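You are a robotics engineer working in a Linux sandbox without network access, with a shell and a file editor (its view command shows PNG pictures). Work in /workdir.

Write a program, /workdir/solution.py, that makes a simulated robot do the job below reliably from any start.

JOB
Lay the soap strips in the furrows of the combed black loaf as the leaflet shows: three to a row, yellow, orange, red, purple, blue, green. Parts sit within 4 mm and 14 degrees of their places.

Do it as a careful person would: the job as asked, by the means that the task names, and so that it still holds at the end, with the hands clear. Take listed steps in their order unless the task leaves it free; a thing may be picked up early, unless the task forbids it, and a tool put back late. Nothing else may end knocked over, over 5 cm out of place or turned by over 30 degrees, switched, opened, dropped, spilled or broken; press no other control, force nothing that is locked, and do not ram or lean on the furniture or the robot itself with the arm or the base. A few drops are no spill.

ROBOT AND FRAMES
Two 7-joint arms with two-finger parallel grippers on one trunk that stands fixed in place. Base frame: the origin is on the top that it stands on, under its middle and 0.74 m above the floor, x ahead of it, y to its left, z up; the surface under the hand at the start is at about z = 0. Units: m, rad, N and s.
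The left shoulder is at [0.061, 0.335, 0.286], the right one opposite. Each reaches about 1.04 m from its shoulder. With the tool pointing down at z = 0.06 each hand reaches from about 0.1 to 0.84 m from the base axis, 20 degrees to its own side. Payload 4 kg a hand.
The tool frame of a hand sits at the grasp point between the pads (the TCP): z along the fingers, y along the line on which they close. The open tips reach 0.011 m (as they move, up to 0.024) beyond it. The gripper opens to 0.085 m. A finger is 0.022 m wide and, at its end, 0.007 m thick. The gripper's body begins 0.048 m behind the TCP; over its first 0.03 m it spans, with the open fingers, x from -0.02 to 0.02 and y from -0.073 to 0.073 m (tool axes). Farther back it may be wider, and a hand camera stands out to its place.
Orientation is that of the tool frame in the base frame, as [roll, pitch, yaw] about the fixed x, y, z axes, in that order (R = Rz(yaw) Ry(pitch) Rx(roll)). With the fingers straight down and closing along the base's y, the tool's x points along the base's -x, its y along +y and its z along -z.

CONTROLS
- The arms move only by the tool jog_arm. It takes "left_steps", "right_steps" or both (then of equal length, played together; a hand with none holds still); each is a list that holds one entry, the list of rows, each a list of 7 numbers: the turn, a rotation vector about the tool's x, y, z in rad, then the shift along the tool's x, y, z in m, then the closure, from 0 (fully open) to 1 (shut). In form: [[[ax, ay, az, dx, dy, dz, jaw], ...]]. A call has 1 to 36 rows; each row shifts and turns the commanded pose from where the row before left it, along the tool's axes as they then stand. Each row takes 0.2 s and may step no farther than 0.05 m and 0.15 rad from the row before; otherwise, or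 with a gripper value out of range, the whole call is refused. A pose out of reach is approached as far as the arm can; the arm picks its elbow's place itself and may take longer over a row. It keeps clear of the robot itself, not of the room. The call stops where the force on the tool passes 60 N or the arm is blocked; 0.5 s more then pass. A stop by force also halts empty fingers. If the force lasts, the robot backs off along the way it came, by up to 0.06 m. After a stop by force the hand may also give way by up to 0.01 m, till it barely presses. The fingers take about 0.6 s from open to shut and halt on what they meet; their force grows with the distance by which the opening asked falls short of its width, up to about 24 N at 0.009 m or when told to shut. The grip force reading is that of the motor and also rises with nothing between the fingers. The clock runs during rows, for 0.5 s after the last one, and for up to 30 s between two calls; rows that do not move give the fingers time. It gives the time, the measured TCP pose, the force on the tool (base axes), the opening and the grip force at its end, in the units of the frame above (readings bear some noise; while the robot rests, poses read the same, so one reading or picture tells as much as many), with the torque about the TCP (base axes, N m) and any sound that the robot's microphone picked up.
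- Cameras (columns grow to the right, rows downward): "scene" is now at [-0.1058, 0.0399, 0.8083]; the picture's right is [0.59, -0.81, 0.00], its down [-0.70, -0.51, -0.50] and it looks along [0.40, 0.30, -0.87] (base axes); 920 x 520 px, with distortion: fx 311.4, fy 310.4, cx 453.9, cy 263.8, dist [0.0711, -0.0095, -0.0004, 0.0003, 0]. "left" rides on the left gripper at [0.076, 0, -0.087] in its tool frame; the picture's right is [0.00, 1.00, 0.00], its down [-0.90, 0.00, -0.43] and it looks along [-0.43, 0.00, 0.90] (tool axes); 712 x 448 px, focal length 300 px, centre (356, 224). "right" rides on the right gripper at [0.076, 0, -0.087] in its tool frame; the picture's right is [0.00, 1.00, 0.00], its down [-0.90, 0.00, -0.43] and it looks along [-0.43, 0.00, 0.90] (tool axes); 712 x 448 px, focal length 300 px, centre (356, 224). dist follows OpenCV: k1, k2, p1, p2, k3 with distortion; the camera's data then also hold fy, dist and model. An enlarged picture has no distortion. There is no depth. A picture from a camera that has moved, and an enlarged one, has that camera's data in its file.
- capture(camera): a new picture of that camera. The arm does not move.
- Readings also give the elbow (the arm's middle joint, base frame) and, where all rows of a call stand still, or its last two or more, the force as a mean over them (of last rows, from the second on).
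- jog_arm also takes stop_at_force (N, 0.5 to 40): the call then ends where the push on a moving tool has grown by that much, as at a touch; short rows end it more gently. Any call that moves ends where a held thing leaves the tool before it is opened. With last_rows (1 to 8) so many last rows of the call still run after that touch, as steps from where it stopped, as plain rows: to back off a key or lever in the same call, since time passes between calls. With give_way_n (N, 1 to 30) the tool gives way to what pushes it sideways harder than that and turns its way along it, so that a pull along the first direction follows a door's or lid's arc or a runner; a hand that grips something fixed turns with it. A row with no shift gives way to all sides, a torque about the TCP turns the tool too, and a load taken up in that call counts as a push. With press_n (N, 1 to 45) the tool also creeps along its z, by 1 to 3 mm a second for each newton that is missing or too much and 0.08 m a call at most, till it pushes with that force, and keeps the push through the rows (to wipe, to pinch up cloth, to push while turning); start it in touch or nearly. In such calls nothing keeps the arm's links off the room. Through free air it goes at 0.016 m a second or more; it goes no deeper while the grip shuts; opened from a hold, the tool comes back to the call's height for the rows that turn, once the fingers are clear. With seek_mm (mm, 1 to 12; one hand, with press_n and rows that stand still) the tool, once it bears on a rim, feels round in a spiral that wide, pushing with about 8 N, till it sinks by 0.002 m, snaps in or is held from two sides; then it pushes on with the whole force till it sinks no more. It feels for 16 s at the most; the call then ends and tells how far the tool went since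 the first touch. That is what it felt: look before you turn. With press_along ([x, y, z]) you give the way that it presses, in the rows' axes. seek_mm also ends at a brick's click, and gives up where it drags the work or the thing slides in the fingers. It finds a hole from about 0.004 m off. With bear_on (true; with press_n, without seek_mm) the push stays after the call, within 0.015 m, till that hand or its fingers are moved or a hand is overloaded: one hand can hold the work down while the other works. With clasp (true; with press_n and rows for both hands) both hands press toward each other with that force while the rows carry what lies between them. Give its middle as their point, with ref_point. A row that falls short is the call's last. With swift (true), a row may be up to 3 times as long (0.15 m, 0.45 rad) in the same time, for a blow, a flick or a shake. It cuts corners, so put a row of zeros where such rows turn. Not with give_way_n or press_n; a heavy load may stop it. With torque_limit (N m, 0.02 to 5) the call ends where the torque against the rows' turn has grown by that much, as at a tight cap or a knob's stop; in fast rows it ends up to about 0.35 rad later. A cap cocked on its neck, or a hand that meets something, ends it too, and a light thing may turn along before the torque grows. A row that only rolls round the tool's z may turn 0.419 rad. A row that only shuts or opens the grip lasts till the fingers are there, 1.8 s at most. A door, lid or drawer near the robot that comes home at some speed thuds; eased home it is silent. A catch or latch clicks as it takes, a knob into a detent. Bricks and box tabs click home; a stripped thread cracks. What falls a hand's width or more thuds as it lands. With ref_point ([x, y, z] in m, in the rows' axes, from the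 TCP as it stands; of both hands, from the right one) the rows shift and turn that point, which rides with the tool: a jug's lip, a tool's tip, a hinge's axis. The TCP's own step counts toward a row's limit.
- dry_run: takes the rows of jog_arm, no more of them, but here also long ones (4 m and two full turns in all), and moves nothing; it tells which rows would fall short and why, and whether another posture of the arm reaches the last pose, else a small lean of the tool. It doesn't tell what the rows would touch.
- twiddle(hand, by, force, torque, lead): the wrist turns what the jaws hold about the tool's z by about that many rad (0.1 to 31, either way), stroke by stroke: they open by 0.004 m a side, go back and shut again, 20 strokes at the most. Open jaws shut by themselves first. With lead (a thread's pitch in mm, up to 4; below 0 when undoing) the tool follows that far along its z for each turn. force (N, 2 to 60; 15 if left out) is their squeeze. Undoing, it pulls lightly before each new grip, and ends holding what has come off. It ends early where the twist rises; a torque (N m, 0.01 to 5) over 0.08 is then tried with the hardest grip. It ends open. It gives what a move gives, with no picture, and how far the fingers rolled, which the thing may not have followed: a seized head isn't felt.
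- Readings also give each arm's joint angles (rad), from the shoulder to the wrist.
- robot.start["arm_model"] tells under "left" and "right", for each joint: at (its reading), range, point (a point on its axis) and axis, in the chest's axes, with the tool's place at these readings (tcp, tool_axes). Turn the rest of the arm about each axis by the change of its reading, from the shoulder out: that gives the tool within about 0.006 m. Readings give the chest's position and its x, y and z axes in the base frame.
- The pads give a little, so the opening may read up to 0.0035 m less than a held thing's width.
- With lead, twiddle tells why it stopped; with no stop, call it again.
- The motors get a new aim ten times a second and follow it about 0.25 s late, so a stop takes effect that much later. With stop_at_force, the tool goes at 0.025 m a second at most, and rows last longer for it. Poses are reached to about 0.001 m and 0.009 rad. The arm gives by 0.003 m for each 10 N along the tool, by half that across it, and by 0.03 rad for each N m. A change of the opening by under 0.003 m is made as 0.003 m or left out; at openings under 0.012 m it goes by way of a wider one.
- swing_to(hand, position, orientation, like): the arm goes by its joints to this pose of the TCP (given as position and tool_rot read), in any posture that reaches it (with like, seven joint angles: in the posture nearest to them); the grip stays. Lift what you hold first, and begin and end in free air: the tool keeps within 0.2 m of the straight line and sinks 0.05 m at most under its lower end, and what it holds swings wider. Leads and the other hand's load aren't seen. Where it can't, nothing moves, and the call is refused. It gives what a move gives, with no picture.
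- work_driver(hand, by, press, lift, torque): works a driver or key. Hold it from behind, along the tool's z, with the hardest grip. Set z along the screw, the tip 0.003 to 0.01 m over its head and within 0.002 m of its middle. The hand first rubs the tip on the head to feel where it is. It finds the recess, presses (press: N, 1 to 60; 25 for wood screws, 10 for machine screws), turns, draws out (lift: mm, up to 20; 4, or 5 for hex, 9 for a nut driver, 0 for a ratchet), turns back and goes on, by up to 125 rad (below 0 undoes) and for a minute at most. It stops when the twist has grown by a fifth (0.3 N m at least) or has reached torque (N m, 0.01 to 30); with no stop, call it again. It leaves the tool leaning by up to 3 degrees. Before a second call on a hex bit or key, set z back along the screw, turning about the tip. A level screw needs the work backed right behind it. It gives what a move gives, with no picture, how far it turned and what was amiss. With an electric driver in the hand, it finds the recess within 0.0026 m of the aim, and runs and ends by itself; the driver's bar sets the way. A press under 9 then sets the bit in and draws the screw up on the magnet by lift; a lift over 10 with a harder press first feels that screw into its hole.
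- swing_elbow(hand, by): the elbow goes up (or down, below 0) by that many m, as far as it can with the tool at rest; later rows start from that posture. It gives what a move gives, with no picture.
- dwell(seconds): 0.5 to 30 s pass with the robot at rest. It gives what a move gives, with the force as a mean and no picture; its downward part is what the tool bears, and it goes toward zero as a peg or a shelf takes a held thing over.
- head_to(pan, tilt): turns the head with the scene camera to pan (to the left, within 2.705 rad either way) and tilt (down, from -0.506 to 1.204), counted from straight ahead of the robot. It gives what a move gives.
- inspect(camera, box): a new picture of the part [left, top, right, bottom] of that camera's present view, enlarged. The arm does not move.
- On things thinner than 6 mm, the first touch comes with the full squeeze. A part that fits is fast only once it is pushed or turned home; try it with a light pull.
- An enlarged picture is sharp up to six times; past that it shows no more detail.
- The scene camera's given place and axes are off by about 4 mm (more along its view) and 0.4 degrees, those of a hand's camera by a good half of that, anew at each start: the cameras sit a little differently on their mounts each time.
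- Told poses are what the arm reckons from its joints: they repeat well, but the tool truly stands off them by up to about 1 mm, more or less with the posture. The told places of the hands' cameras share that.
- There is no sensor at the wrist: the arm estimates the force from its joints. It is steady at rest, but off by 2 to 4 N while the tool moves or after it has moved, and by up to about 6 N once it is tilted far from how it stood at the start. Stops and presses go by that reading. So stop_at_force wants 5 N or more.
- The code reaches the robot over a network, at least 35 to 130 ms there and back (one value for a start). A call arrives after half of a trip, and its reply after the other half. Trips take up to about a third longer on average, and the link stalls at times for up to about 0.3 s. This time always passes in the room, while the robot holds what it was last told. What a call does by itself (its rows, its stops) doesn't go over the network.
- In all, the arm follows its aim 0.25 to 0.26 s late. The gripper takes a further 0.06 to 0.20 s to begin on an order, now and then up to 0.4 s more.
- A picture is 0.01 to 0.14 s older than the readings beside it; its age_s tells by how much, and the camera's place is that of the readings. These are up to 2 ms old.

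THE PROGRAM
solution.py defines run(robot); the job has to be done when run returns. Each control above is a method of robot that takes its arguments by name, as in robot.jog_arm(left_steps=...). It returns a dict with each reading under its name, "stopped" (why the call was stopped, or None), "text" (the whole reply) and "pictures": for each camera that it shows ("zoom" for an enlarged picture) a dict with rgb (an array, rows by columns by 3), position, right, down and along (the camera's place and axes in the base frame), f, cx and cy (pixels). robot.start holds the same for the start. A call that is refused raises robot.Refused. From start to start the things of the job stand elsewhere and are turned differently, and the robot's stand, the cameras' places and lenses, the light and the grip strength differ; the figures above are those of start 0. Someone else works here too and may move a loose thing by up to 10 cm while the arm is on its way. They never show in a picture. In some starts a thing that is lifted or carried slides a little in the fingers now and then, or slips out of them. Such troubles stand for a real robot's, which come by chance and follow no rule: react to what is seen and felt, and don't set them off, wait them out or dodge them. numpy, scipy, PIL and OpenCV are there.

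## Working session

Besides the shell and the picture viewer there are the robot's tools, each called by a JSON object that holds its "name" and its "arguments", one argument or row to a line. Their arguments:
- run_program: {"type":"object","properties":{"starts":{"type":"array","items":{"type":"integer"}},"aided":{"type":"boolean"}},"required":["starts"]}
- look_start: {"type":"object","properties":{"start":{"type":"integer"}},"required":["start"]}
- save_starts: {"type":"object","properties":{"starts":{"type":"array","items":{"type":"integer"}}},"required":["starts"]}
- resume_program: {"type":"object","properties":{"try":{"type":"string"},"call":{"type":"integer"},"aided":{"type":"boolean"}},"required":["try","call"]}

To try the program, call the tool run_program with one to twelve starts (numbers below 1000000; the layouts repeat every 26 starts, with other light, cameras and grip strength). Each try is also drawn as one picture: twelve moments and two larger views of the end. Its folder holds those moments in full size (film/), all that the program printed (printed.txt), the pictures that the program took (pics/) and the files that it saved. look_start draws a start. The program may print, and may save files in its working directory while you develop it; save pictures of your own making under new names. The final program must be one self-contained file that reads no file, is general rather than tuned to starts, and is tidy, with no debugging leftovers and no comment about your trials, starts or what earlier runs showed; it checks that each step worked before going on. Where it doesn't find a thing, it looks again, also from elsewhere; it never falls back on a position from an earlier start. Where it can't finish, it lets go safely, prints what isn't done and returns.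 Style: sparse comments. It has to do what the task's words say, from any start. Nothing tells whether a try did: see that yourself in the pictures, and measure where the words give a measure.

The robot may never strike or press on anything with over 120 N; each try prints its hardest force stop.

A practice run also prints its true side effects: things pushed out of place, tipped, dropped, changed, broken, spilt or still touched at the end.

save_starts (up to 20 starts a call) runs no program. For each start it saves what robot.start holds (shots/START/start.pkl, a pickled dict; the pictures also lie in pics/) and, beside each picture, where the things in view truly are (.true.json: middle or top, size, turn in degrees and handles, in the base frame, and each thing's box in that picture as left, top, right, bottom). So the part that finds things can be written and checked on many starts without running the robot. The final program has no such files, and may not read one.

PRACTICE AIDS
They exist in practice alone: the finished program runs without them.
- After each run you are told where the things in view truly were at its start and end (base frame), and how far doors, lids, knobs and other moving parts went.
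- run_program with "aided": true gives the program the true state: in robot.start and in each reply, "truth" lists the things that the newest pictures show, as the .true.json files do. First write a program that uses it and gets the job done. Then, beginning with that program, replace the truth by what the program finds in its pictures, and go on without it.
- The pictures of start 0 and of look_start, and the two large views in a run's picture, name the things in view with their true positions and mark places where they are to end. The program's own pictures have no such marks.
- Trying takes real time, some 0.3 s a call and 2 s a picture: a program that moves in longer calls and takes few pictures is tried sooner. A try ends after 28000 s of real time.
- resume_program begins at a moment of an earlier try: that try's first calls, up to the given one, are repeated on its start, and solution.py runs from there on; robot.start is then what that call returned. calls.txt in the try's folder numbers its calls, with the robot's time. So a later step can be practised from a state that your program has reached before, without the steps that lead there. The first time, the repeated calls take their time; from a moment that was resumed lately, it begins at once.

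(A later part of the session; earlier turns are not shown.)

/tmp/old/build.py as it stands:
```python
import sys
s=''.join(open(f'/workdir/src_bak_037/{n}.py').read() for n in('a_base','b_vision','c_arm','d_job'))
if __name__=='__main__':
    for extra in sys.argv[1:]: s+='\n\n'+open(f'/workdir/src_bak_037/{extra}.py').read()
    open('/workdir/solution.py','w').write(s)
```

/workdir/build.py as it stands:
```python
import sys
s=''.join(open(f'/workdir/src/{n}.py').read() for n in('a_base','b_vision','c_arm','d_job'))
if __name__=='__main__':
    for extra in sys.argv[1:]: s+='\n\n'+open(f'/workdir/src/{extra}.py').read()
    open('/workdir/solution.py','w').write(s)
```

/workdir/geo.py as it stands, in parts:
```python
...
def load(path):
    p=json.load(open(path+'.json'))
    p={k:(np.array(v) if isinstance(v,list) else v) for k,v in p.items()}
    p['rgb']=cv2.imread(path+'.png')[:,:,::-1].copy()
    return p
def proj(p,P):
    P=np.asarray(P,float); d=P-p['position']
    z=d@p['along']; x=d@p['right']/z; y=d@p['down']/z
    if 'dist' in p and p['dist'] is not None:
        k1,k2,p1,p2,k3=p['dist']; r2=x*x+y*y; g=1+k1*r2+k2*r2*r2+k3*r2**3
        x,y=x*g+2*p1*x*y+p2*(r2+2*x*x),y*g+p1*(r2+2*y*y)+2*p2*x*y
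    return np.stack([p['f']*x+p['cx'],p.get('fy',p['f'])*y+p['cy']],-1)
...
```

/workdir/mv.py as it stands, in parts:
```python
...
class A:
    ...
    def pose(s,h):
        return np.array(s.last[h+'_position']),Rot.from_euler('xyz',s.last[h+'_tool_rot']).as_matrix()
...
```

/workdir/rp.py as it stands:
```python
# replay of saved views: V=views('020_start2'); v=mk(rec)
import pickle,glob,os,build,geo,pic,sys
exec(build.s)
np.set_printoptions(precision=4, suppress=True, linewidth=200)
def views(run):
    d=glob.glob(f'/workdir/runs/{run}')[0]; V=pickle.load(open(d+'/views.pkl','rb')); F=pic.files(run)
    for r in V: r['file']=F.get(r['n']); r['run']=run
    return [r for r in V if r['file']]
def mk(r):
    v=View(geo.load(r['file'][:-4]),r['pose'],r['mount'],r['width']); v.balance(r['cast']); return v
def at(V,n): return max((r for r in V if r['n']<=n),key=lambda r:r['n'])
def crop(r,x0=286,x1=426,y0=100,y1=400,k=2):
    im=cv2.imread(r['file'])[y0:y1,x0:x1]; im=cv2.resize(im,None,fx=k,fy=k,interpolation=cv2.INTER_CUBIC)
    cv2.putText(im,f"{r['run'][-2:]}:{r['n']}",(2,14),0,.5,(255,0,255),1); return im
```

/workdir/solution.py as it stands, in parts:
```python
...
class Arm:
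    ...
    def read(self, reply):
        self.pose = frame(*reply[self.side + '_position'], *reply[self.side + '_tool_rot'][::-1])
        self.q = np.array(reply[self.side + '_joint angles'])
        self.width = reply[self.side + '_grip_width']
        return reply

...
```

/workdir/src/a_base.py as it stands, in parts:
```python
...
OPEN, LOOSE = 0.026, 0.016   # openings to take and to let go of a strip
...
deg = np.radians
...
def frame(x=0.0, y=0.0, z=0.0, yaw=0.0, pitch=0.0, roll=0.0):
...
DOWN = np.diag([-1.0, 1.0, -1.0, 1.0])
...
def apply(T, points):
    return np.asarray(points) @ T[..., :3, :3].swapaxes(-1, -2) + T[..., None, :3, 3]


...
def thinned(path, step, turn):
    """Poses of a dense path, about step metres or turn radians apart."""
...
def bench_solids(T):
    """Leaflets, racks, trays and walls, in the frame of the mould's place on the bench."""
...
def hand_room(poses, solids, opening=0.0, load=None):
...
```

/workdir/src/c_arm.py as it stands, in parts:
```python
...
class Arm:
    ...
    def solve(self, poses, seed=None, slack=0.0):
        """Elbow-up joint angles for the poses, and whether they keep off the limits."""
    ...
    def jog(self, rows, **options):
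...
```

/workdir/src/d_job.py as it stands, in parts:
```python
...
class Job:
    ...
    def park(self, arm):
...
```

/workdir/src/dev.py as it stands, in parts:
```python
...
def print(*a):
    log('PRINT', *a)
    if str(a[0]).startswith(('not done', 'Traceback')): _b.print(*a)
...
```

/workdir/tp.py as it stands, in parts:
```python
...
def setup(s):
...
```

View /tmp/m.png

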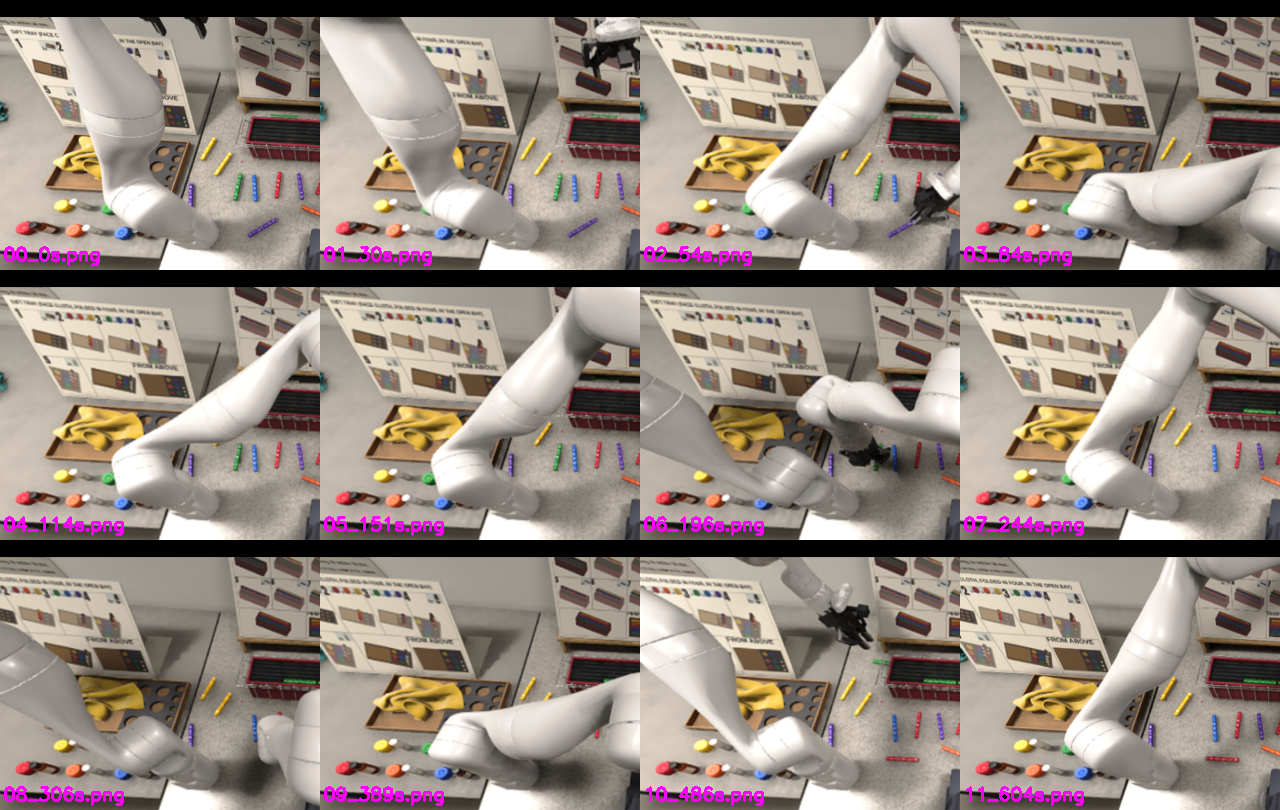

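```bash
cd /workdir && awk '{n=substr($0,2,4)+0} n>=143 && n<=171' runs/039_start112/log.txt | cut -c1-150; sed -n 143,171p runs/039_start112/calls.txt | tr '\n' ';'; cat > t16.py <<'EOF'
from rp import *
V=views('039_start112')
ims=[]
for r in V:
  if 140<=r['n']<=182:
    print(r['n'],r['side'],r['pose'][:3,3],np.degrees(Rotation.from_matrix(r['pose'][:3,:3]).as_euler('xyz')).round(), r['file'].split('/')[-1])
EOF
python t16.py; cat runs/039_start112/pics/$(ls runs/039_start112/pics | grep json | sed -n 20p) | head -c 900
```

```text
[ 143  218.9]   known 16 seen 0.7 True orange(0.149,0.019,69) red(0.240,0.142,1) purple(0.239,0.074,13) blue(0.223,0.209,12) red(0.260,0.012,170) oran
[ 143  218.9] pick green(0.564,0.154,90)
[ 143  218.9] drag green(0.564,0.154,90)
[ 143  218.9] rake green(0.564,0.154,90)
[ 143  218.9] look_at green(0.564,0.154,90) left
[ 143  218.9]   -> None 
[ 143  218.9] pick green(0.564,0.154,90)
[ 143  218.9] drag green(0.564,0.154,90)
[ 143  218.9] rake green(0.564,0.154,90)
[ 143  218.9] look_at green(0.564,0.154,90) left
[ 143  218.9]   -> None 
[ 143  218.9] pick green(0.564,0.154,90)
[ 143  218.9] drag green(0.564,0.154,90)
[ 143  218.9] rake green(0.564,0.154,90)
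[ 143  218.9] pick red(0.149,-0.266,14)
[ 143  218.9] look_at red(0.149,-0.266,14) left
[ 143  218.9] park right
[ 152  242.8]   -> None 
[ 152  242.8]   -> None 
[ 152  242.8] pick green(0.564,0.154,90)
[ 152  242.8] drag green(0.564,0.154,90)
[ 152  242.8] rake green(0.564,0.154,90)
[ 152  242.8] pick red(0.149,-0.266,14)
[ 152  242.8] look_at red(0.149,-0.266,14) left
[ 155  246.3]   -> None 
[ 155  246.3]   -> None 
[ 155  246.3] pick green(0.564,0.154,90)
[ 155  246.3] drag green(0.564,0.154,90)
[ 155  246.3] rake green(0.564,0.154,90)
[ 155  246.3] pick purple(0.300,-0.189,180)
[ 155  246.3] park left
[ 166  274.4]   -> <right direct=False gap=0 w=0.0127 at=-0.052 p=51 r=0> held [ 0.013 -0.   ] q [ 0.061  0.96  -0.342  1.461 -0.028  1.597  2.756]
[ 171  299.4] set_down right
143 219.0 s capture;144 221.9 s dry_run;145 229.8 s jog_arm;146 231.5 s jog_arm;147 232.5 s jog_arm;148 232.6 s dry_run;149 240.4 s jog_arm;150 241.8 s jog_arm;151 242.8 s jog_arm;152 242.8 s capture;153 244.2 s dry_run;154 246.3 s jog_arm;155 246.4 s capture;156 247.7 s dry_run;157 256.2 s jog_arm;158 257.7 s jog_arm;159 257.8 s dry_run;160 265.4 s jog_arm;161 265.5 s capture;162 266.9 s jog_arm;163 267.8 s jog_arm;164 271.4 s jog_arm;165 272.8 s jog_arm;166 274.4 s jog_arm;167 274.6 s dry_run;168 282.1 s jog_arm;169 290.3 s jog_arm;170 298.6 s jog_arm;171 299.4 s jog_arm;140 right [0.3059 0.3098 0.2699] [180. -25.   0.] 165_right.png
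143 right [0.2156 0.3872 0.269 ] [-180.  -25.   45.] 169_right.png
152 left [ 0.2046 -0.2238  0.0851] [ 180.  -25. -134.] 179_left.png
155 left [ 0.1811 -0.2155  0.0884] [-180.  -25.  -90.] 183_left.png
161 right [ 0.3545 -0.1904  0.1156] [-180.  -51.  179.] 190_right.png
182 right [ 0.2096 -0.1143  0.0818] [-180.  -51.  -60.] 214_right.png
{"position": [0.4392, -0.2495, 0.1184], "right": [-0.9396, -0.3422, 0.0027], "down": [-0.308, 0.849, 0.4294], "along": [-0.1492, 0.4026, -0.9031], "f": 299.6, "cx": 356.0, "cy": 224.0, "age_s": 0.043}
```

```bash
cd /workdir && cat > t17.py <<'EOF'
from tp import *
from rp import views,at
np.set_printoptions(precision=3, suppress=True, linewidth=200)
V=views('039_start112'); r=at(V,155)
job=setup(8); job.strips=[]; job.mould=r['mould']; job.bench=r['bench']
arm,o=job.arms
o.pose=frame(.16,-.335-.22,.33,0)@DOWN; o.q=o.solve(o.pose[None])[0][0]; o.parked=True
G=bench_solids(job.bench)[14:16]
for q3 in (0,-.75,.75):
    arm.pose=r['pose']; q=arm.solve(arm.pose[None])[0][0]; q[2]=q3; arm.q=arm.solve(arm.pose[None],q,9)[0][0]; arm.opening=arm.width=OPEN
    arm.can=lambda legs:True
    def follow(legs,**k):
        P=np.concatenate([l[thinned(l,.04,.125)] for l in legs]); print(q3,arm.q,len(P))
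        for T in P: print('  ',T[:3,3],T[:3,2],round(hand_room(T[None],G,OPEN)[0],3))
    arm.follow=follow
    job.park(arm)
    break
EOF
python t17.py
```

```text
0 [ 1.284  0.635  0.     1.884 -0.528  0.236  0.781] 37
   [ 0.181 -0.216  0.088] [ 0.001 -0.42  -0.908] 0.03
   [ 0.175 -0.188  0.114] [ 0.001 -0.42  -0.908] 0.03
   [ 0.169 -0.16   0.14 ] [ 0.001 -0.42  -0.908] 0.03
   [ 0.163 -0.132  0.166] [ 0.001 -0.42  -0.908] 0.03
   [ 0.157 -0.106  0.19 ] [ 0.001 -0.42  -0.908] 0.03
   [ 0.157 -0.106  0.19 ] [ 0.001 -0.42  -0.908] 0.03
   [ 0.196 -0.101  0.194] [ 0.027 -0.408 -0.913] 0.03
   [ 0.236 -0.092  0.198] [ 0.051 -0.394 -0.917] 0.03
   [ 0.273 -0.08   0.201] [ 0.074 -0.38  -0.922] 0.03
   [ 0.31  -0.064  0.205] [ 0.094 -0.363 -0.927] 0.03
   [ 0.346 -0.044  0.209] [ 0.114 -0.346 -0.931] 0.03
   [ 0.378 -0.021  0.213] [ 0.131 -0.327 -0.936] 0.03
   [0.409 0.004 0.217] [ 0.146 -0.308 -0.94 ] 0.03
   [0.436 0.031 0.221] [ 0.158 -0.288 -0.944] 0.03
   [0.462 0.062 0.226] [ 0.17  -0.267 -0.949] 0.03
   [0.484 0.094 0.23 ] [ 0.179 -0.246 -0.953] 0.03
   [0.504 0.129 0.234] [ 0.186 -0.224 -0.957] 0.03
   [0.521 0.165 0.238] [ 0.191 -0.203 -0.961] 0.03
   [0.535 0.202 0.242] [ 0.193 -0.181 -0.964] 0.03
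   [0.546 0.242 0.247] [ 0.194 -0.159 -0.968] 0.03
   [0.553 0.28  0.251] [ 0.193 -0.139 -0.971] 0.03
   [0.557 0.318 0.256] [ 0.19  -0.12  -0.974] 0.03
   [0.557 0.36  0.26 ] [ 0.185 -0.1   -0.978] 0.03
   [0.554 0.399 0.265] [ 0.178 -0.082 -0.981] 0.021
   [0.548 0.438 0.269] [ 0.169 -0.065 -0.983] 0.028
   [0.539 0.477 0.274] [ 0.159 -0.049 -0.986] 0.03
   [0.527 0.513 0.279] [ 0.149 -0.036 -0.988] 0.03
   [0.512 0.55  0.284] [ 0.136 -0.023 -0.99 ] 0.03
   [0.493 0.585 0.289] [ 0.122 -0.013 -0.992] 0.03
   [0.471 0.62  0.294] [ 0.107 -0.004 -0.994] 0.03
   [0.448 0.65  0.298] [ 0.093  0.003 -0.996] 0.03
   [0.421 0.68  0.304] [ 0.077  0.008 -0.997] 0.03
   [0.394 0.707 0.309] [ 0.061  0.01  -0.998] 0.03
   [0.362 0.732 0.314] [ 0.045  0.011 -0.999] 0.03
   [0.33  0.754 0.319] [ 0.03   0.009 -1.   ] 0.03
   [0.295 0.774 0.325] [ 0.014  0.006 -1.   ] 0.03
   [0.26 0.79 0.33] [ 0.  0. -1.] 0.03
```

```bash
cd /workdir && python - <<'EOF'
import pickle,numpy as np,json
from rp import views,at
S=pickle.load(open('shots/8/start.pkl','rb'))
r=at(views('039_start112'),155)
am=json.dumps(S['arm_model'],default=lambda a:np.asarray(a).tolist())
open('src/x_res.py','w').write(f'''
AM={am}
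MOULD=np.array({r['mould'].tolist()}); BENCH=np.array({r['bench'].tolist()})
def run(robot):
    np.set_printoptions(precision=3, suppress=True, linewidth=200)
    S=dict(robot.dwell(seconds=.5)); S['arm_model']=AM
    S['pictures']={{c:robot.capture(camera=c)['pictures'][c] for c in('left','right')}}
    robot.start=S
    job=Job(robot); job.mould,job.bench=MOULD,BENCH; job.laid={{(5,0)}}
    arm,o=job.arms; o.parked=True; arm.opening=OPEN
    print(arm.q,arm.pose[:3,3]); G=bench_solids(job.bench)[14:16]
    def follow(legs,**k):
        P=np.concatenate([l[thinned(l,.04,.125)] for l in legs])
        R=[hand_room(T[None],G,OPEN)[0] for T in P]
        print(len(P),[(i,P[i][:3,3],P[i][:3,0],round(x,3)) for i,x in enumerate(R) if x<.03], P[-1][:3,3])
        rows=arm.rows(legs,.04,.125); print(len(rows))
        arm.jog(rows); print(arm.q)
        rep=robot.capture(camera='scene')
        t=rep['truth']; print([x for x in (t['things'] if isinstance(t,dict) else t) if 'leaflet' in x['name']])
    arm.follow=follow
    t=robot.capture(camera='scene')['truth']; print([x for x in (t['things'] if isinstance(t,dict) else t) if 'leaflet' in x['name']])
    job.park(arm)
''')
EOF
python build.py x_res
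```

```text
(no output)
```

{"name": "resume_program", "arguments": {
  "try": "039_start112",
  "call": 155,
  "aided": true
}}

```text
start 112: the program crashed; ended at 246 s after 0 calls; force stops 0; side effects: none; picture: runs/040_start112/film.png
truly, at the start (base frame, m): yellow soap strip middle [0.088, -0.159, 0.007], turned 77.0 degrees; yellow soap strip middle [0.304, 0.32, 0.007], turned -18.0 degrees; yellow soap strip middle [0.361, 0.379, 0.007], turned -13.0 degrees; orange soap strip middle [0.15, 0.019, 0.007], turned 69.0 degrees; orange soap strip middle [0.22, -0.078, 0.007], turned -3.0 degrees; orange soap strip middle [0.48, -0.148, 0.007], turned -79.0 degrees; red soap strip middle [0.149, -0.265, 0.007], turned -166.0 degrees; red soap strip middle [0.24, 0.142, 0.007], turned 1.0 degrees; red soap strip middle [0.26, 0.014, 0.007], turned -11.0 degrees; purple soap strip middle [0.092, 0.165, 0.007], turned 129.0 degrees; purple soap strip middle [0.177, 0.388, 0.007], turned 13.0 degrees; purple soap strip middle [0.239, 0.075, 0.007], turned 13.0 degrees; blue soap strip middle [0.222, 0.209, 0.007], turned 12.0 degrees; blue soap strip middle [0.209, -0.139, 0.007], turned 19.0 degrees; blue soap strip middle [0.391, -0.254, 0.007], turned 1.0 degrees; green soap strip middle [0.409, -0.167, 0.007], turned -70.0 degrees
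truly, at the end (base frame, m): yellow soap strip middle [0.088, -0.159, 0.007], turned 77.0 degrees; yellow soap strip middle [0.304, 0.32, 0.007], turned -18.0 degrees; yellow soap strip middle [0.361, 0.379, 0.007], turned -13.0 degrees; orange soap strip middle [0.15, 0.019, 0.007], turned 69.0 degrees; orange soap strip middle [0.22, -0.078, 0.007], turned -3.0 degrees; orange soap strip middle [0.48, -0.148, 0.007], turned -79.0 degrees; red soap strip middle [0.149, -0.265, 0.007], turned -166.0 degrees; red soap strip middle [0.24, 0.142, 0.007], turned 1.0 degrees; red soap strip middle [0.26, 0.014, 0.007], turned -11.0 degrees; purple soap strip middle [0.3, -0.19, 0.007], turned -1.0 degrees; purple soap strip middle [0.177, 0.388, 0.007], turned 13.0 degrees; purple soap strip middle [0.239, 0.075, 0.007], turned 13.0 degrees; blue soap strip middle [0.222, 0.209, 0.007], turned 12.0 degrees; blue soap strip middle [0.209, -0.139, 0.007], turned 19.0 degrees; blue soap strip middle [0.391, -0.235, 0.007], turned 1.0 degrees; green soap strip middle [0.352, -0.017, 0.099], turned -90.0 degrees
~~~~^^^^^^^^^^^^^^^
  File "<frozen runpy>", line 294, in run_path
  File "<frozen runpy>", line 98, in _run_module_code
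  File "<frozen runpy>", line 88, in _run_code
  File "solution.py", line 1889, in <module>
    AM={"left": {"at": [0.40544, -0.05463, -0.05288, 1.66836, -0.00279, 1.52804, 2.68397], "range": [[-3.05433, 3.05433], [-2.19911, 2.19911], [-3.05433, 3.05433], [0.03491, 2.53073], [-3.05433, 3.05433], [-2.04204, 2.04204], [-3.05433, 3.05433]], "point": [[0.06, 0.33, -0.1283], [0.0621, 0.3349, 0.0], [0.0541, 0.3453, 0.2101], [0.0407, 0.3441, 0.4202], [0.2247, 0.2463, 0.4112], [0.3195, 0.1993, 0.4066], [0.3194, 0.1992, 0.2392]], "axis": [[0.0, 0.0, -1.0], [0.3945, 0.9189, 0.0], [-0.0501, 0.0215, 0.9985], [0.4424, 0.8968, 0.0029], [0.896, -0.4419, -0.043], [0.4423, 0.8969, 0.0], [-0.0002, 0.0001, -1.0]], "slides": [false, false, false, false, false, false, false], "tcp": [0.3194, 0.1992, 0.0971], "tool_axes": [[-1.0, 0.0005, 0.0002], [0.0005, 1.0, 0.0001], [-0.0002, 0.0001, -1.0]]}, "right": {"at": [0.08517, 0.38607, -0.60947, 1.47079, 0.2227, 1.35368, 2.43334], "range": [[-3.05433, 3.05433], [-2.19911, 2.19911], [-3.05433, 3.05433], [0.03491, 2.53073], [-3.05433, 3.05433], [-2.04204, 2.04204], [-3.05433, 3.05433]], "point": [[0.06, -0.33, -0.1283], [0.0605, -0.3354, 0.0], [0.1399, -0.335, 0.1949], [0.215, -0.3233, 0.3912], [0.3659, -0.186, 0.3478], [0.4444, -0.1186, 0.3251], [0.4444, -0.1184, 0.1576]], "axis": [[0.0, 0.0, 1.0], [-0.0851, 0.9964, 0.0], [-0.3752, -0.0321, -0.9264], [-0.5981, 0.7719, 0.2155], [-0.7421, -0.635, 0.2148], [-0.6502, 0.7598, -0.0002], [-0.0006, -0.0003, 1.0]], "slides": [false, false, false, false, false, false, false], "tcp": [0.4445, -0.1184, 0.0156], "tool_axes": [[-1.0, 0.0004, -0.0006], [0.0004, 1.0, 0.0003], [0.0006, 0.0003, -1.0]]}}
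                                                                                                                                                                                                                                                                                                                                                                                                                                                                                                                                                                                                                                                ^^^^^
NameError: name 'false' is not defined. Did you mean: 'False'?
```

```bash
cd /workdir && sed -i 's/false/False/g' src/x_res.py && python build.py x_res && python -c "exec(open('solution.py').read())"
```

```text
(no output)
```

{"name": "resume_program", "arguments": {
  "try": "039_start112",
  "call": 155,
  "aided": true
}}

```text
start 112: the program ran to its end; ended at 257 s after 8 calls; force stops 0; side effects: gt leaflet was pushed out of place; picture: runs/041_start112/film.png
truly, at the start (base frame, m): yellow soap strip middle [0.088, -0.159, 0.007], turned 77.0 degrees; yellow soap strip middle [0.304, 0.32, 0.007], turned -18.0 degrees; yellow soap strip middle [0.361, 0.379, 0.007], turned -13.0 degrees; orange soap strip middle [0.15, 0.019, 0.007], turned 69.0 degrees; orange soap strip middle [0.22, -0.078, 0.007], turned -3.0 degrees; orange soap strip middle [0.48, -0.148, 0.007], turned -79.0 degrees; red soap strip middle [0.149, -0.265, 0.007], turned -166.0 degrees; red soap strip middle [0.24, 0.142, 0.007], turned 1.0 degrees; red soap strip middle [0.26, 0.014, 0.007], turned -11.0 degrees; purple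 soap strip middle [0.092, 0.165, 0.007], turned 129.0 degrees; purple soap strip middle [0.177, 0.388, 0.007], turned 13.0 degrees; purple soap strip middle [0.239, 0.075, 0.007], turned 13.0 degrees; blue soap strip middle [0.222, 0.209, 0.007], turned 12.0 degrees; blue soap strip middle [0.209, -0.139, 0.007], turned 19.0 degrees; blue soap strip middle [0.391, -0.254, 0.007], turned 1.0 degrees; green soap strip middle [0.409, -0.167, 0.007], turned -70.0 degrees
truly, at the end (base frame, m): yellow soap strip middle [0.088, -0.159, 0.007], turned 77.0 degrees; yellow soap strip middle [0.304, 0.32, 0.007], turned -18.0 degrees; yellow soap strip middle [0.361, 0.379, 0.007], turned -13.0 degrees; orange soap strip middle [0.15, 0.019, 0.007], turned 69.0 degrees; orange soap strip middle [0.22, -0.078, 0.007], turned -3.0 degrees; orange soap strip middle [0.48, -0.148, 0.007], turned -79.0 degrees; red soap strip middle [0.149, -0.265, 0.007], turned -166.0 degrees; red soap strip middle [0.24, 0.142, 0.007], turned 1.0 degrees; red soap strip middle [0.26, 0.014, 0.007], turned -11.0 degrees; purple soap strip middle [0.3, -0.19, 0.007], turned -1.0 degrees; purple soap strip middle [0.177, 0.388, 0.007], turned 13.0 degrees; purple soap strip middle [0.239, 0.075, 0.007], turned 13.0 degrees; blue soap strip middle [0.222, 0.209, 0.007], turned 12.0 degrees; blue soap strip middle [0.209, -0.139, 0.007], turned 19.0 degrees; blue soap strip middle [0.391, -0.235, 0.007], turned 1.0 degrees; green soap strip middle [0.352, -0.017, 0.099], turned -90.0 degrees
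[ 1.075  0.663 -0.302  1.873  0.297  0.218  0.021] [ 0.182 -0.215  0.089]
[]
37 [(23, array([0.554, 0.401, 0.261]), array([ 0.984, -0.025,  0.179]), np.float64(0.019)), (24, array([0.548, 0.44 , 0.266]), array([0.985, 0.056, 0.165]), np.float64(0.026))] [0.26 0.79 0.33]
37
[-0.949  0.476  0.374  1.192 -0.164  1.506  0.248]
[]
```

```bash
cd /workdir && python - <<'EOF'
import json,glob
for s in (8,2,0,3):
  for f in sorted(glob.glob(f'shots/{s}/pics/*.true.json')):
    t=json.load(open(f)); T=t['things'] if isinstance(t,dict) else t
    print(s,[x for x in T if 'strip' not in x['name']][:30] if s==8 else [x['name'] for x in T if 'strip' not in x['name']])
EOF
python - <<'EOF'
import re
s=open('/workdir/src/x_res.py').read()
i=s.index("        arm.jog(rows); print(arm.q)"); j=s.index("    arm.follow=follow")
s=s[:i]+'''        arm.jog(rows[:19]); print(arm.q, arm.pose[:3,3])
        robot.head_to(pan=.7,tilt=.8)
        for k in range(19,28):
            robot.capture(camera='left'); robot.capture(camera='scene')
            arm.jog([rows[k]]); print(k,arm.pose[:3,3],arm.q)
'''+s[j:]
open('/workdir/src/x_res.py','w').write(s)
EOF
python build.py x_res
```

```text
8 []
8 []
8 []
2 []
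2 []
2 []
0 []
0 []
0 []
3 []
3 []
3 []
```

{"name": "resume_program", "arguments": {
  "try": "039_start112",
  "call": 155,
  "aided": true
}}

```text
start 112: the program ran to its end; ended at 263 s after 34 calls; force stops 0; side effects: gt leaflet was pushed out of place; picture: runs/042_start112/film.png
truly, at the start (base frame, m): yellow soap strip middle [0.088, -0.159, 0.007], turned 77.0 degrees; yellow soap strip middle [0.304, 0.32, 0.007], turned -18.0 degrees; yellow soap strip middle [0.361, 0.379, 0.007], turned -13.0 degrees; orange soap strip middle [0.15, 0.019, 0.007], turned 69.0 degrees; orange soap strip middle [0.22, -0.078, 0.007], turned -3.0 degrees; orange soap strip middle [0.48, -0.148, 0.007], turned -79.0 degrees; red soap strip middle [0.149, -0.265, 0.007], turned -166.0 degrees; red soap strip middle [0.24, 0.142, 0.007], turned 1.0 degrees; red soap strip middle [0.26, 0.014, 0.007], turned -11.0 degrees; purple soap strip middle [0.092, 0.165, 0.007], turned 129.0 degrees; purple soap strip middle [0.177, 0.388, 0.007], turned 13.0 degrees; purple soap strip middle [0.239, 0.075, 0.007], turned 13.0 degrees; blue soap strip middle [0.222, 0.209, 0.007], turned 12.0 degrees; blue soap strip middle [0.209, -0.139, 0.007], turned 19.0 degrees; blue soap strip middle [0.391, -0.254, 0.007], turned 1.0 degrees; green soap strip middle [0.409, -0.167, 0.007], turned -70.0 degrees
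truly, at the end (base frame, m): yellow soap strip middle [0.304, 0.32, 0.007], turned -18.0 degrees; yellow soap strip middle [0.361, 0.379, 0.007], turned -13.0 degrees; orange soap strip middle [0.15, 0.019, 0.007], turned 69.0 degrees; orange soap strip middle [0.22, -0.078, 0.007], turned -3.0 degrees; orange soap strip middle [0.48, -0.148, 0.007], turned -79.0 degrees; red soap strip middle [0.24, 0.142, 0.007], turned 1.0 degrees; red soap strip middle [0.26, 0.014, 0.007], turned -11.0 degrees; purple soap strip middle [0.3, -0.19, 0.007], turned -1.0 degrees; purple soap strip middle [0.177, 0.388, 0.007], turned 13.0 degrees; purple soap strip middle [0.239, 0.075, 0.007], turned 13.0 degrees; blue soap strip middle [0.222, 0.209, 0.007], turned 12.0 degrees; blue soap strip middle [0.209, -0.139, 0.007], turned 19.0 degrees; blue soap strip middle [0.391, -0.235, 0.007], turned 1.0 degrees; green soap strip middle [0.352, -0.017, 0.099], turned -90.0 degrees; green soap strip middle [0.352, 0.082, 0.099], turned -90.0 degrees; green soap strip middle [0.563, 0.158, 0.006], turned -90.0 degrees
[ 1.075  0.663 -0.302  1.873  0.297  0.218  0.021] [ 0.182 -0.215  0.089]
[]
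37 [(23, array([0.554, 0.401, 0.261]), array([ 0.984, -0.025,  0.179]), np.float64(0.019)), (24, array([0.548, 0.44 , 0.266]), array([0.985, 0.056, 0.165]), np.float64(0.026))] [0.26 0.79 0.33]
37
[-0.033  0.36  -0.183  1.676 -0.058  0.897  0.262] [0.544 0.244 0.241]
19 [0.552 0.284 0.245] [-0.091  0.363 -0.15   1.649 -0.068  0.93   0.271]
20 [0.555 0.324 0.25 ] [-0.138  0.368 -0.115  1.62  -0.073  0.969  0.262]
21 [0.556 0.363 0.254] [-0.19   0.374 -0.082  1.593 -0.084  1.     0.265]
22 [0.554 0.402 0.259] [-0.239  0.38  -0.049  1.564 -0.087  1.038  0.267]
23 [0.547 0.441 0.263] [-0.291  0.384 -0.014  1.538 -0.096  1.07   0.265]
24 [0.538 0.48  0.268] [-0.342  0.394  0.021  1.503 -0.098  1.114  0.26 ]
25 [0.525 0.518 0.273] [-0.394  0.4    0.056  1.477 -0.105  1.148  0.26 ]
26 [0.511 0.553 0.278] [-0.445  0.405  0.086  1.449 -0.112  1.182  0.262]
27 [0.492 0.588 0.282] [-0.503  0.412  0.119  1.424 -0.12   1.216  0.264]
```

```bash
cd /workdir && ls runs/042_start112/pics | grep png | tr '\n' ' '; python - <<'EOF'
import cv2,glob,numpy as np
L=sorted(glob.glob('runs/042_start112/pics/*_left.png'))[-9:]; S=sorted(glob.glob('runs/042_start112/pics/*_scene.png'))[-9:]
ims=[]
for k in (0,3,4,5):
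    a=cv2.imread(L[k]); b=cv2.imread(S[k])[60:340,260:700]; ims.append(np.hstack([cv2.resize(a,(572,360)),cv2.resize(b,(566,360))]))
cv2.imwrite('/tmp/m.png',np.vstack(ims))
EOF
grep -n "0.56\|gift\|leaflet" *.py | head
```

```text
185_left.png 187_left.png 188_right.png 189_scene.png 193_left.png 194_scene.png 196_left.png 197_scene.png 199_left.png 200_scene.png 202_left.png 203_scene.png 205_left.png 206_scene.png 208_left.png 209_scene.png 211_left.png 212_scene.png 214_left.png 215_scene.png 217_left.png 218_scene.png solution.py:176:    for x, y, z in ((0.1445, 0, 0.08), (0.0275, 0.56, 0), (0.1445, -0.665, 0)):
solution.py:1598:        """Draw a strip out from under the leaflet's ledge, with another strip for a longer finger."""
solution.py:1889:AM={"left": {"at": [0.40544, -0.05463, -0.05288, 1.66836, -0.00279, 1.52804, 2.68397], "range": [[-3.05433, 3.05433], [-2.19911, 2.19911], [-3.05433, 3.05433], [0.03491, 2.53073], [-3.05433, 3.05433], [-2.04204, 2.04204], [-3.05433, 3.05433]], "point": [[0.06, 0.33, -0.1283], [0.0621, 0.3349, 0.0], [0.0541, 0.3453, 0.2101], [0.0407, 0.3441, 0.4202], [0.2247, 0.2463, 0.4112], [0.3195, 0.1993, 0.4066], [0.3194, 0.1992, 0.2392]], "axis": [[0.0, 0.0, -1.0], [0.3945, 0.9189, 0.0], [-0.0501, 0.0215, 0.9985], [0.4424, 0.8968, 0.0029], [0.896, -0.4419, -0.043], [0.4423, 0.8969, 0.0], [-0.0002, 0.0001, -1.0]], "slides": [False, False, False, False, False, False, False], "tcp": [0.3194, 0.1992, 0.0971], "tool_axes": [[-1.0, 0.0005, 0.0002], [0.0005, 1.0, 0.0001], [-0.0002, 0.0001, -1.0]]}, "right": {"at": [0.08517, 0.38607, -0.60947, 1.47079, 0.2227, 1.35368, 2.43334], "range": [[-3.05433, 3.05433], [-2.19911, 2.19911], [-3.05433, 3.05433], [0.03491, 2.53073], [-3.05433, 3.05433], [-2.04204, 2.04204], [-3.05433, 3.05433]], "point":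 [[0.06, -0.33, -0.1283], [0.0605, -0.3354, 0.0], [0.1399, -0.335, 0.1949], [0.215, -0.3233, 0.3912], [0.3659, -0.186, 0.3478], [0.4444, -0.1186, 0.3251], [0.4444, -0.1184, 0.1576]], "axis": [[0.0, 0.0, 1.0], [-0.0851, 0.9964, 0.0], [-0.3752, -0.0321, -0.9264], [-0.5981, 0.7719, 0.2155], [-0.7421, -0.635, 0.2148], [-0.6502, 0.7598, -0.0002], [-0.0006, -0.0003, 1.0]], "slides": [False, False, False, False, False, False, False], "tcp": [0.4445, -0.1184, 0.0156], "tool_axes": [[-1.0, 0.0004, -0.0006], [0.0004, 1.0, 0.0003], [0.0006, 0.0003, -1.0]]}}
solution.py:1910:    t=robot.capture(camera='scene')['truth']; print([x for x in (t['things'] if isinstance(t,dict) else t) if 'leaflet' in x['name']])
```

View /tmp/m.png

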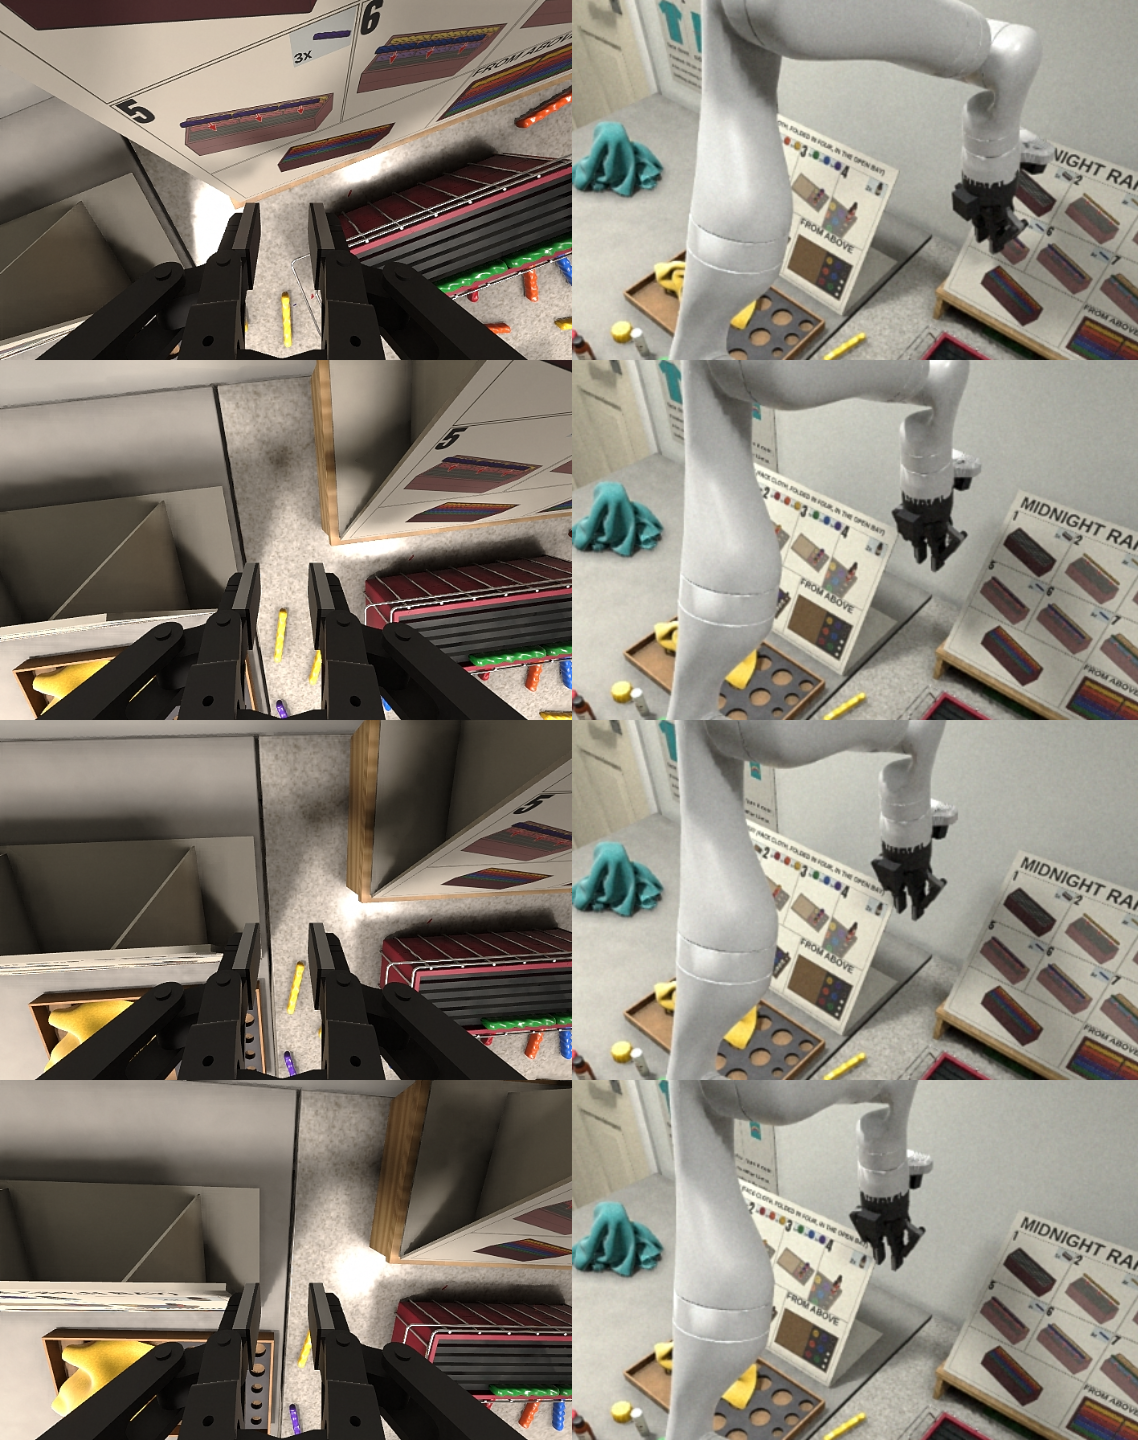

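```bash
cd /workdir && cat geo.py | head -50; for n in 202 205 208; do python -c "
import json;print(json.load(open('runs/042_start112/pics/${n}_left.json'))['position'])"; done; python - <<'EOF'
import cv2
a=cv2.imread('/workdir/runs/042_start112/pics/194_scene.png'); print(a.shape)
b=cv2.imread('/workdir/runs/042_start112/pics/189_scene.png')
import numpy as np
cv2.imwrite('/tmp/m.png',np.vstack([cv2.resize(a[60:400,300:860],None,fx=2,fy=2,interpolation=cv2.INTER_CUBIC),cv2.resize(b[0:300,250:810],None,fx=2,fy=2,interpolation=cv2.INTER_CUBIC)]))
EOF
```

```text
import numpy as np, cv2, json, pickle
def load(path):
    p=json.load(open(path+'.json'))
    p={k:(np.array(v) if isinstance(v,list) else v) for k,v in p.items()}
    p['rgb']=cv2.imread(path+'.png')[:,:,::-1].copy()
    return p
def proj(p,P):
    P=np.asarray(P,float); d=P-p['position']
    z=d@p['along']; x=d@p['right']/z; y=d@p['down']/z
    if 'dist' in p and p['dist'] is not None:
        k1,k2,p1,p2,k3=p['dist']; r2=x*x+y*y; g=1+k1*r2+k2*r2*r2+k3*r2**3
        x,y=x*g+2*p1*x*y+p2*(r2+2*x*x),y*g+p1*(r2+2*y*y)+2*p2*x*y
    return np.stack([p['f']*x+p['cx'],p.get('fy',p['f'])*y+p['cy']],-1)
def ray(p,uv):
    uv=np.asarray(uv,float)
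    x=(uv[...,0]-p['cx'])/p['f']; y=(uv[...,1]-p['cy'])/p.get('fy',p['f'])
    if 'dist' in p:
        n=cv2.undistortPoints(np.stack([x,y],-1).reshape(-1,1,2),np.eye(3),np.array(p['dist'],float)).reshape(uv.shape); x,y=n[...,0],n[...,1]
    return x[...,None]*p['right']+y[...,None]*p['down']+p['along']
def onz(p,uv,z):
    d=ray(p,uv); return p['position']+d*((z-p['position'][2])/d[...,2])[...,None]
def ortho(p,x0,x1,y0,y1,z,res):
    xs=np.arange(x1,x0,-res); ys=np.arange(y1,y0,-res)
    X,Y=np.meshgrid(xs,ys,indexing='ij'); P=np.stack([X,Y,np.full_like(X,z)],-1)
    uv=proj(p,P).astype(np.float32)
    return cv2.remap(p['rgb'],uv[...,0],uv[...,1],cv2.INTER_LINEAR)
def tri(ps,uvs):
    A=np.zeros((3,3));b=np.zeros(3)
    for p,uv in zip(ps,uvs):
        d=ray(p,uv);d/=np.linalg.norm(d);M=np.eye(3)-np.outer(d,d);A+=M;b+=M@p['position']
    X=np.linalg.solve(A,b)
    return X,[proj(p,X)-uv for p,uv in zip(ps,uvs)]
[0.6134, 0.3622, 0.3536]
[0.6123, 0.4051, 0.3575]
[0.6069, 0.4495, 0.361]
(520, 920, 3)
```

View /tmp/m.png

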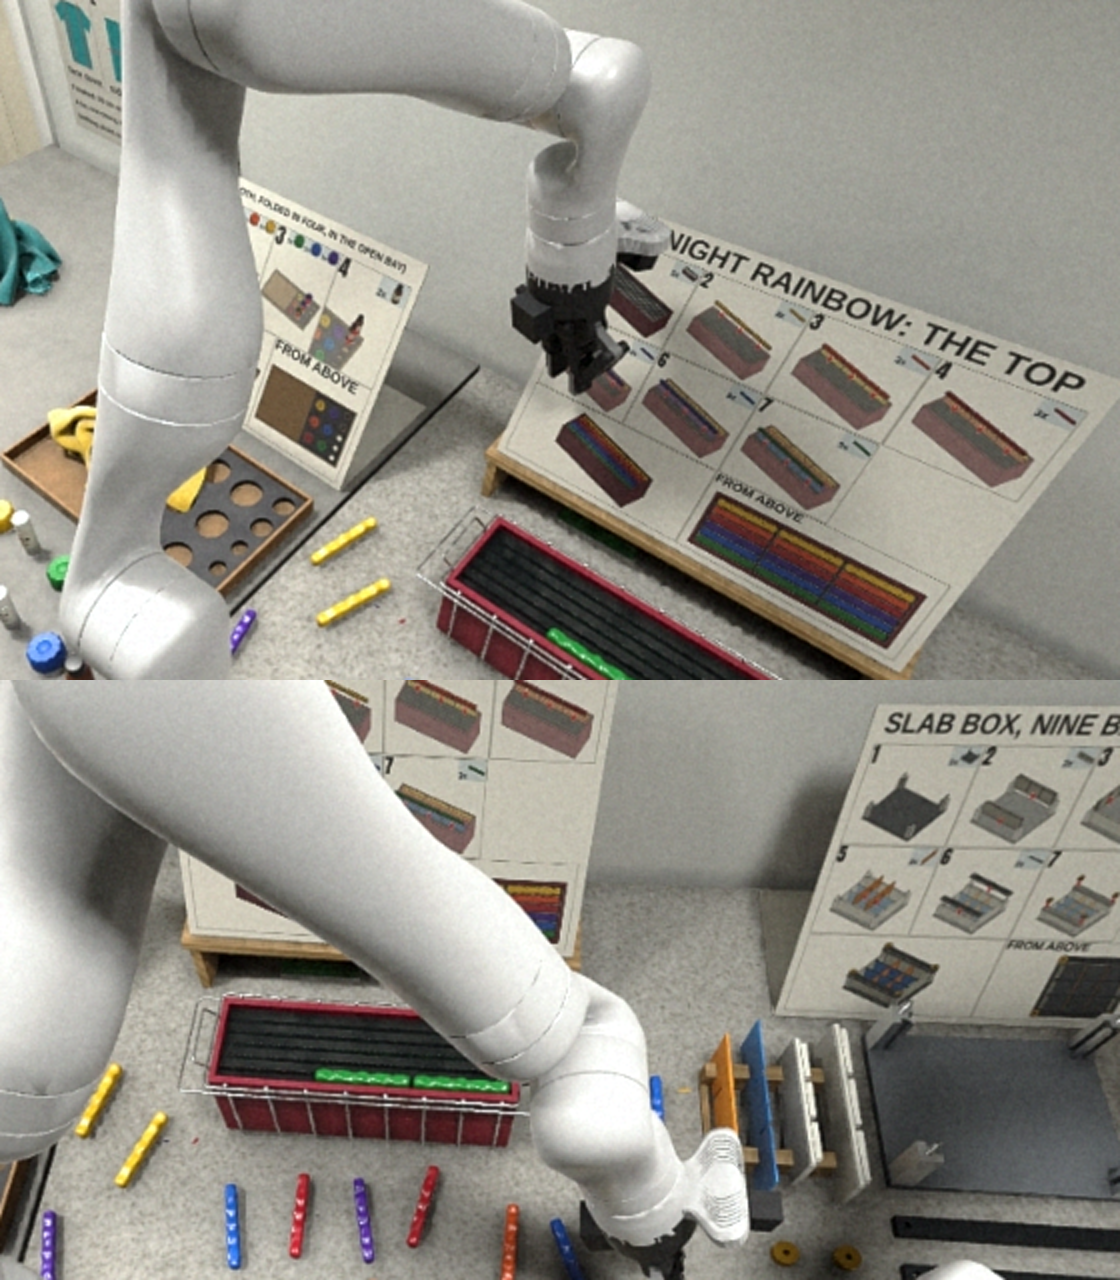

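```bash
cd /workdir && cat > t18.py <<'EOF'
from rp import *
def draw(path,bench,k=1):
    p=geo.load(path); im=p['rgb'][:,:,::-1].copy(); im=cv2.resize(im,None,fx=k,fy=k,interpolation=cv2.INTER_CUBIC)
    def seg(a,b,c):
        P=np.linspace(a,b,30); P=P[(P-p['position'])@p['along']>.02]
        uv=geo.proj(p,P); uv=uv[(abs(uv)<1500).all(1)]
        if len(uv)>1: cv2.polylines(im,[((uv+.5)*k).astype(np.int32)],False,c,1,cv2.LINE_AA)
    for x,y,z in ((0.1445, 0, 0.08), (0.0275, 0.56, 0), (0.1445, -0.665, 0)):
        C=apply(bench@frame(x,y,z+.003,pitch=deg(28)),[(0,-.21,0),(0,.21,0),(0,.21,.297),(0,-.21,.297)])
        for i in range(4): seg(C[i],C[(i+1)%4],(255,0,255))
        C=apply(bench@frame(x,y,z),[(0,-.21,0),(0,.21,0),(.193,.21,0),(.193,-.21,0)])
        for i in range(4): seg(C[i],C[(i+1)%4],(255,255,0))
    return im
B=frame(.389,.081)
a=draw('runs/042_start112/pics/194_scene',B,2)[100:700,440:1740]; b=draw('runs/042_start112/pics/189_scene',B,2)[0:500,500:1800]
c=np.hstack([draw('runs/042_start112/pics/202_left',B)[:,:650],draw('runs/042_start112/pics/193_left',B)[:,:650]])
cv2.imwrite('/tmp/m.png',np.vstack([a,b,c]))
EOF
python t18.py
```

```text
(no output)
```

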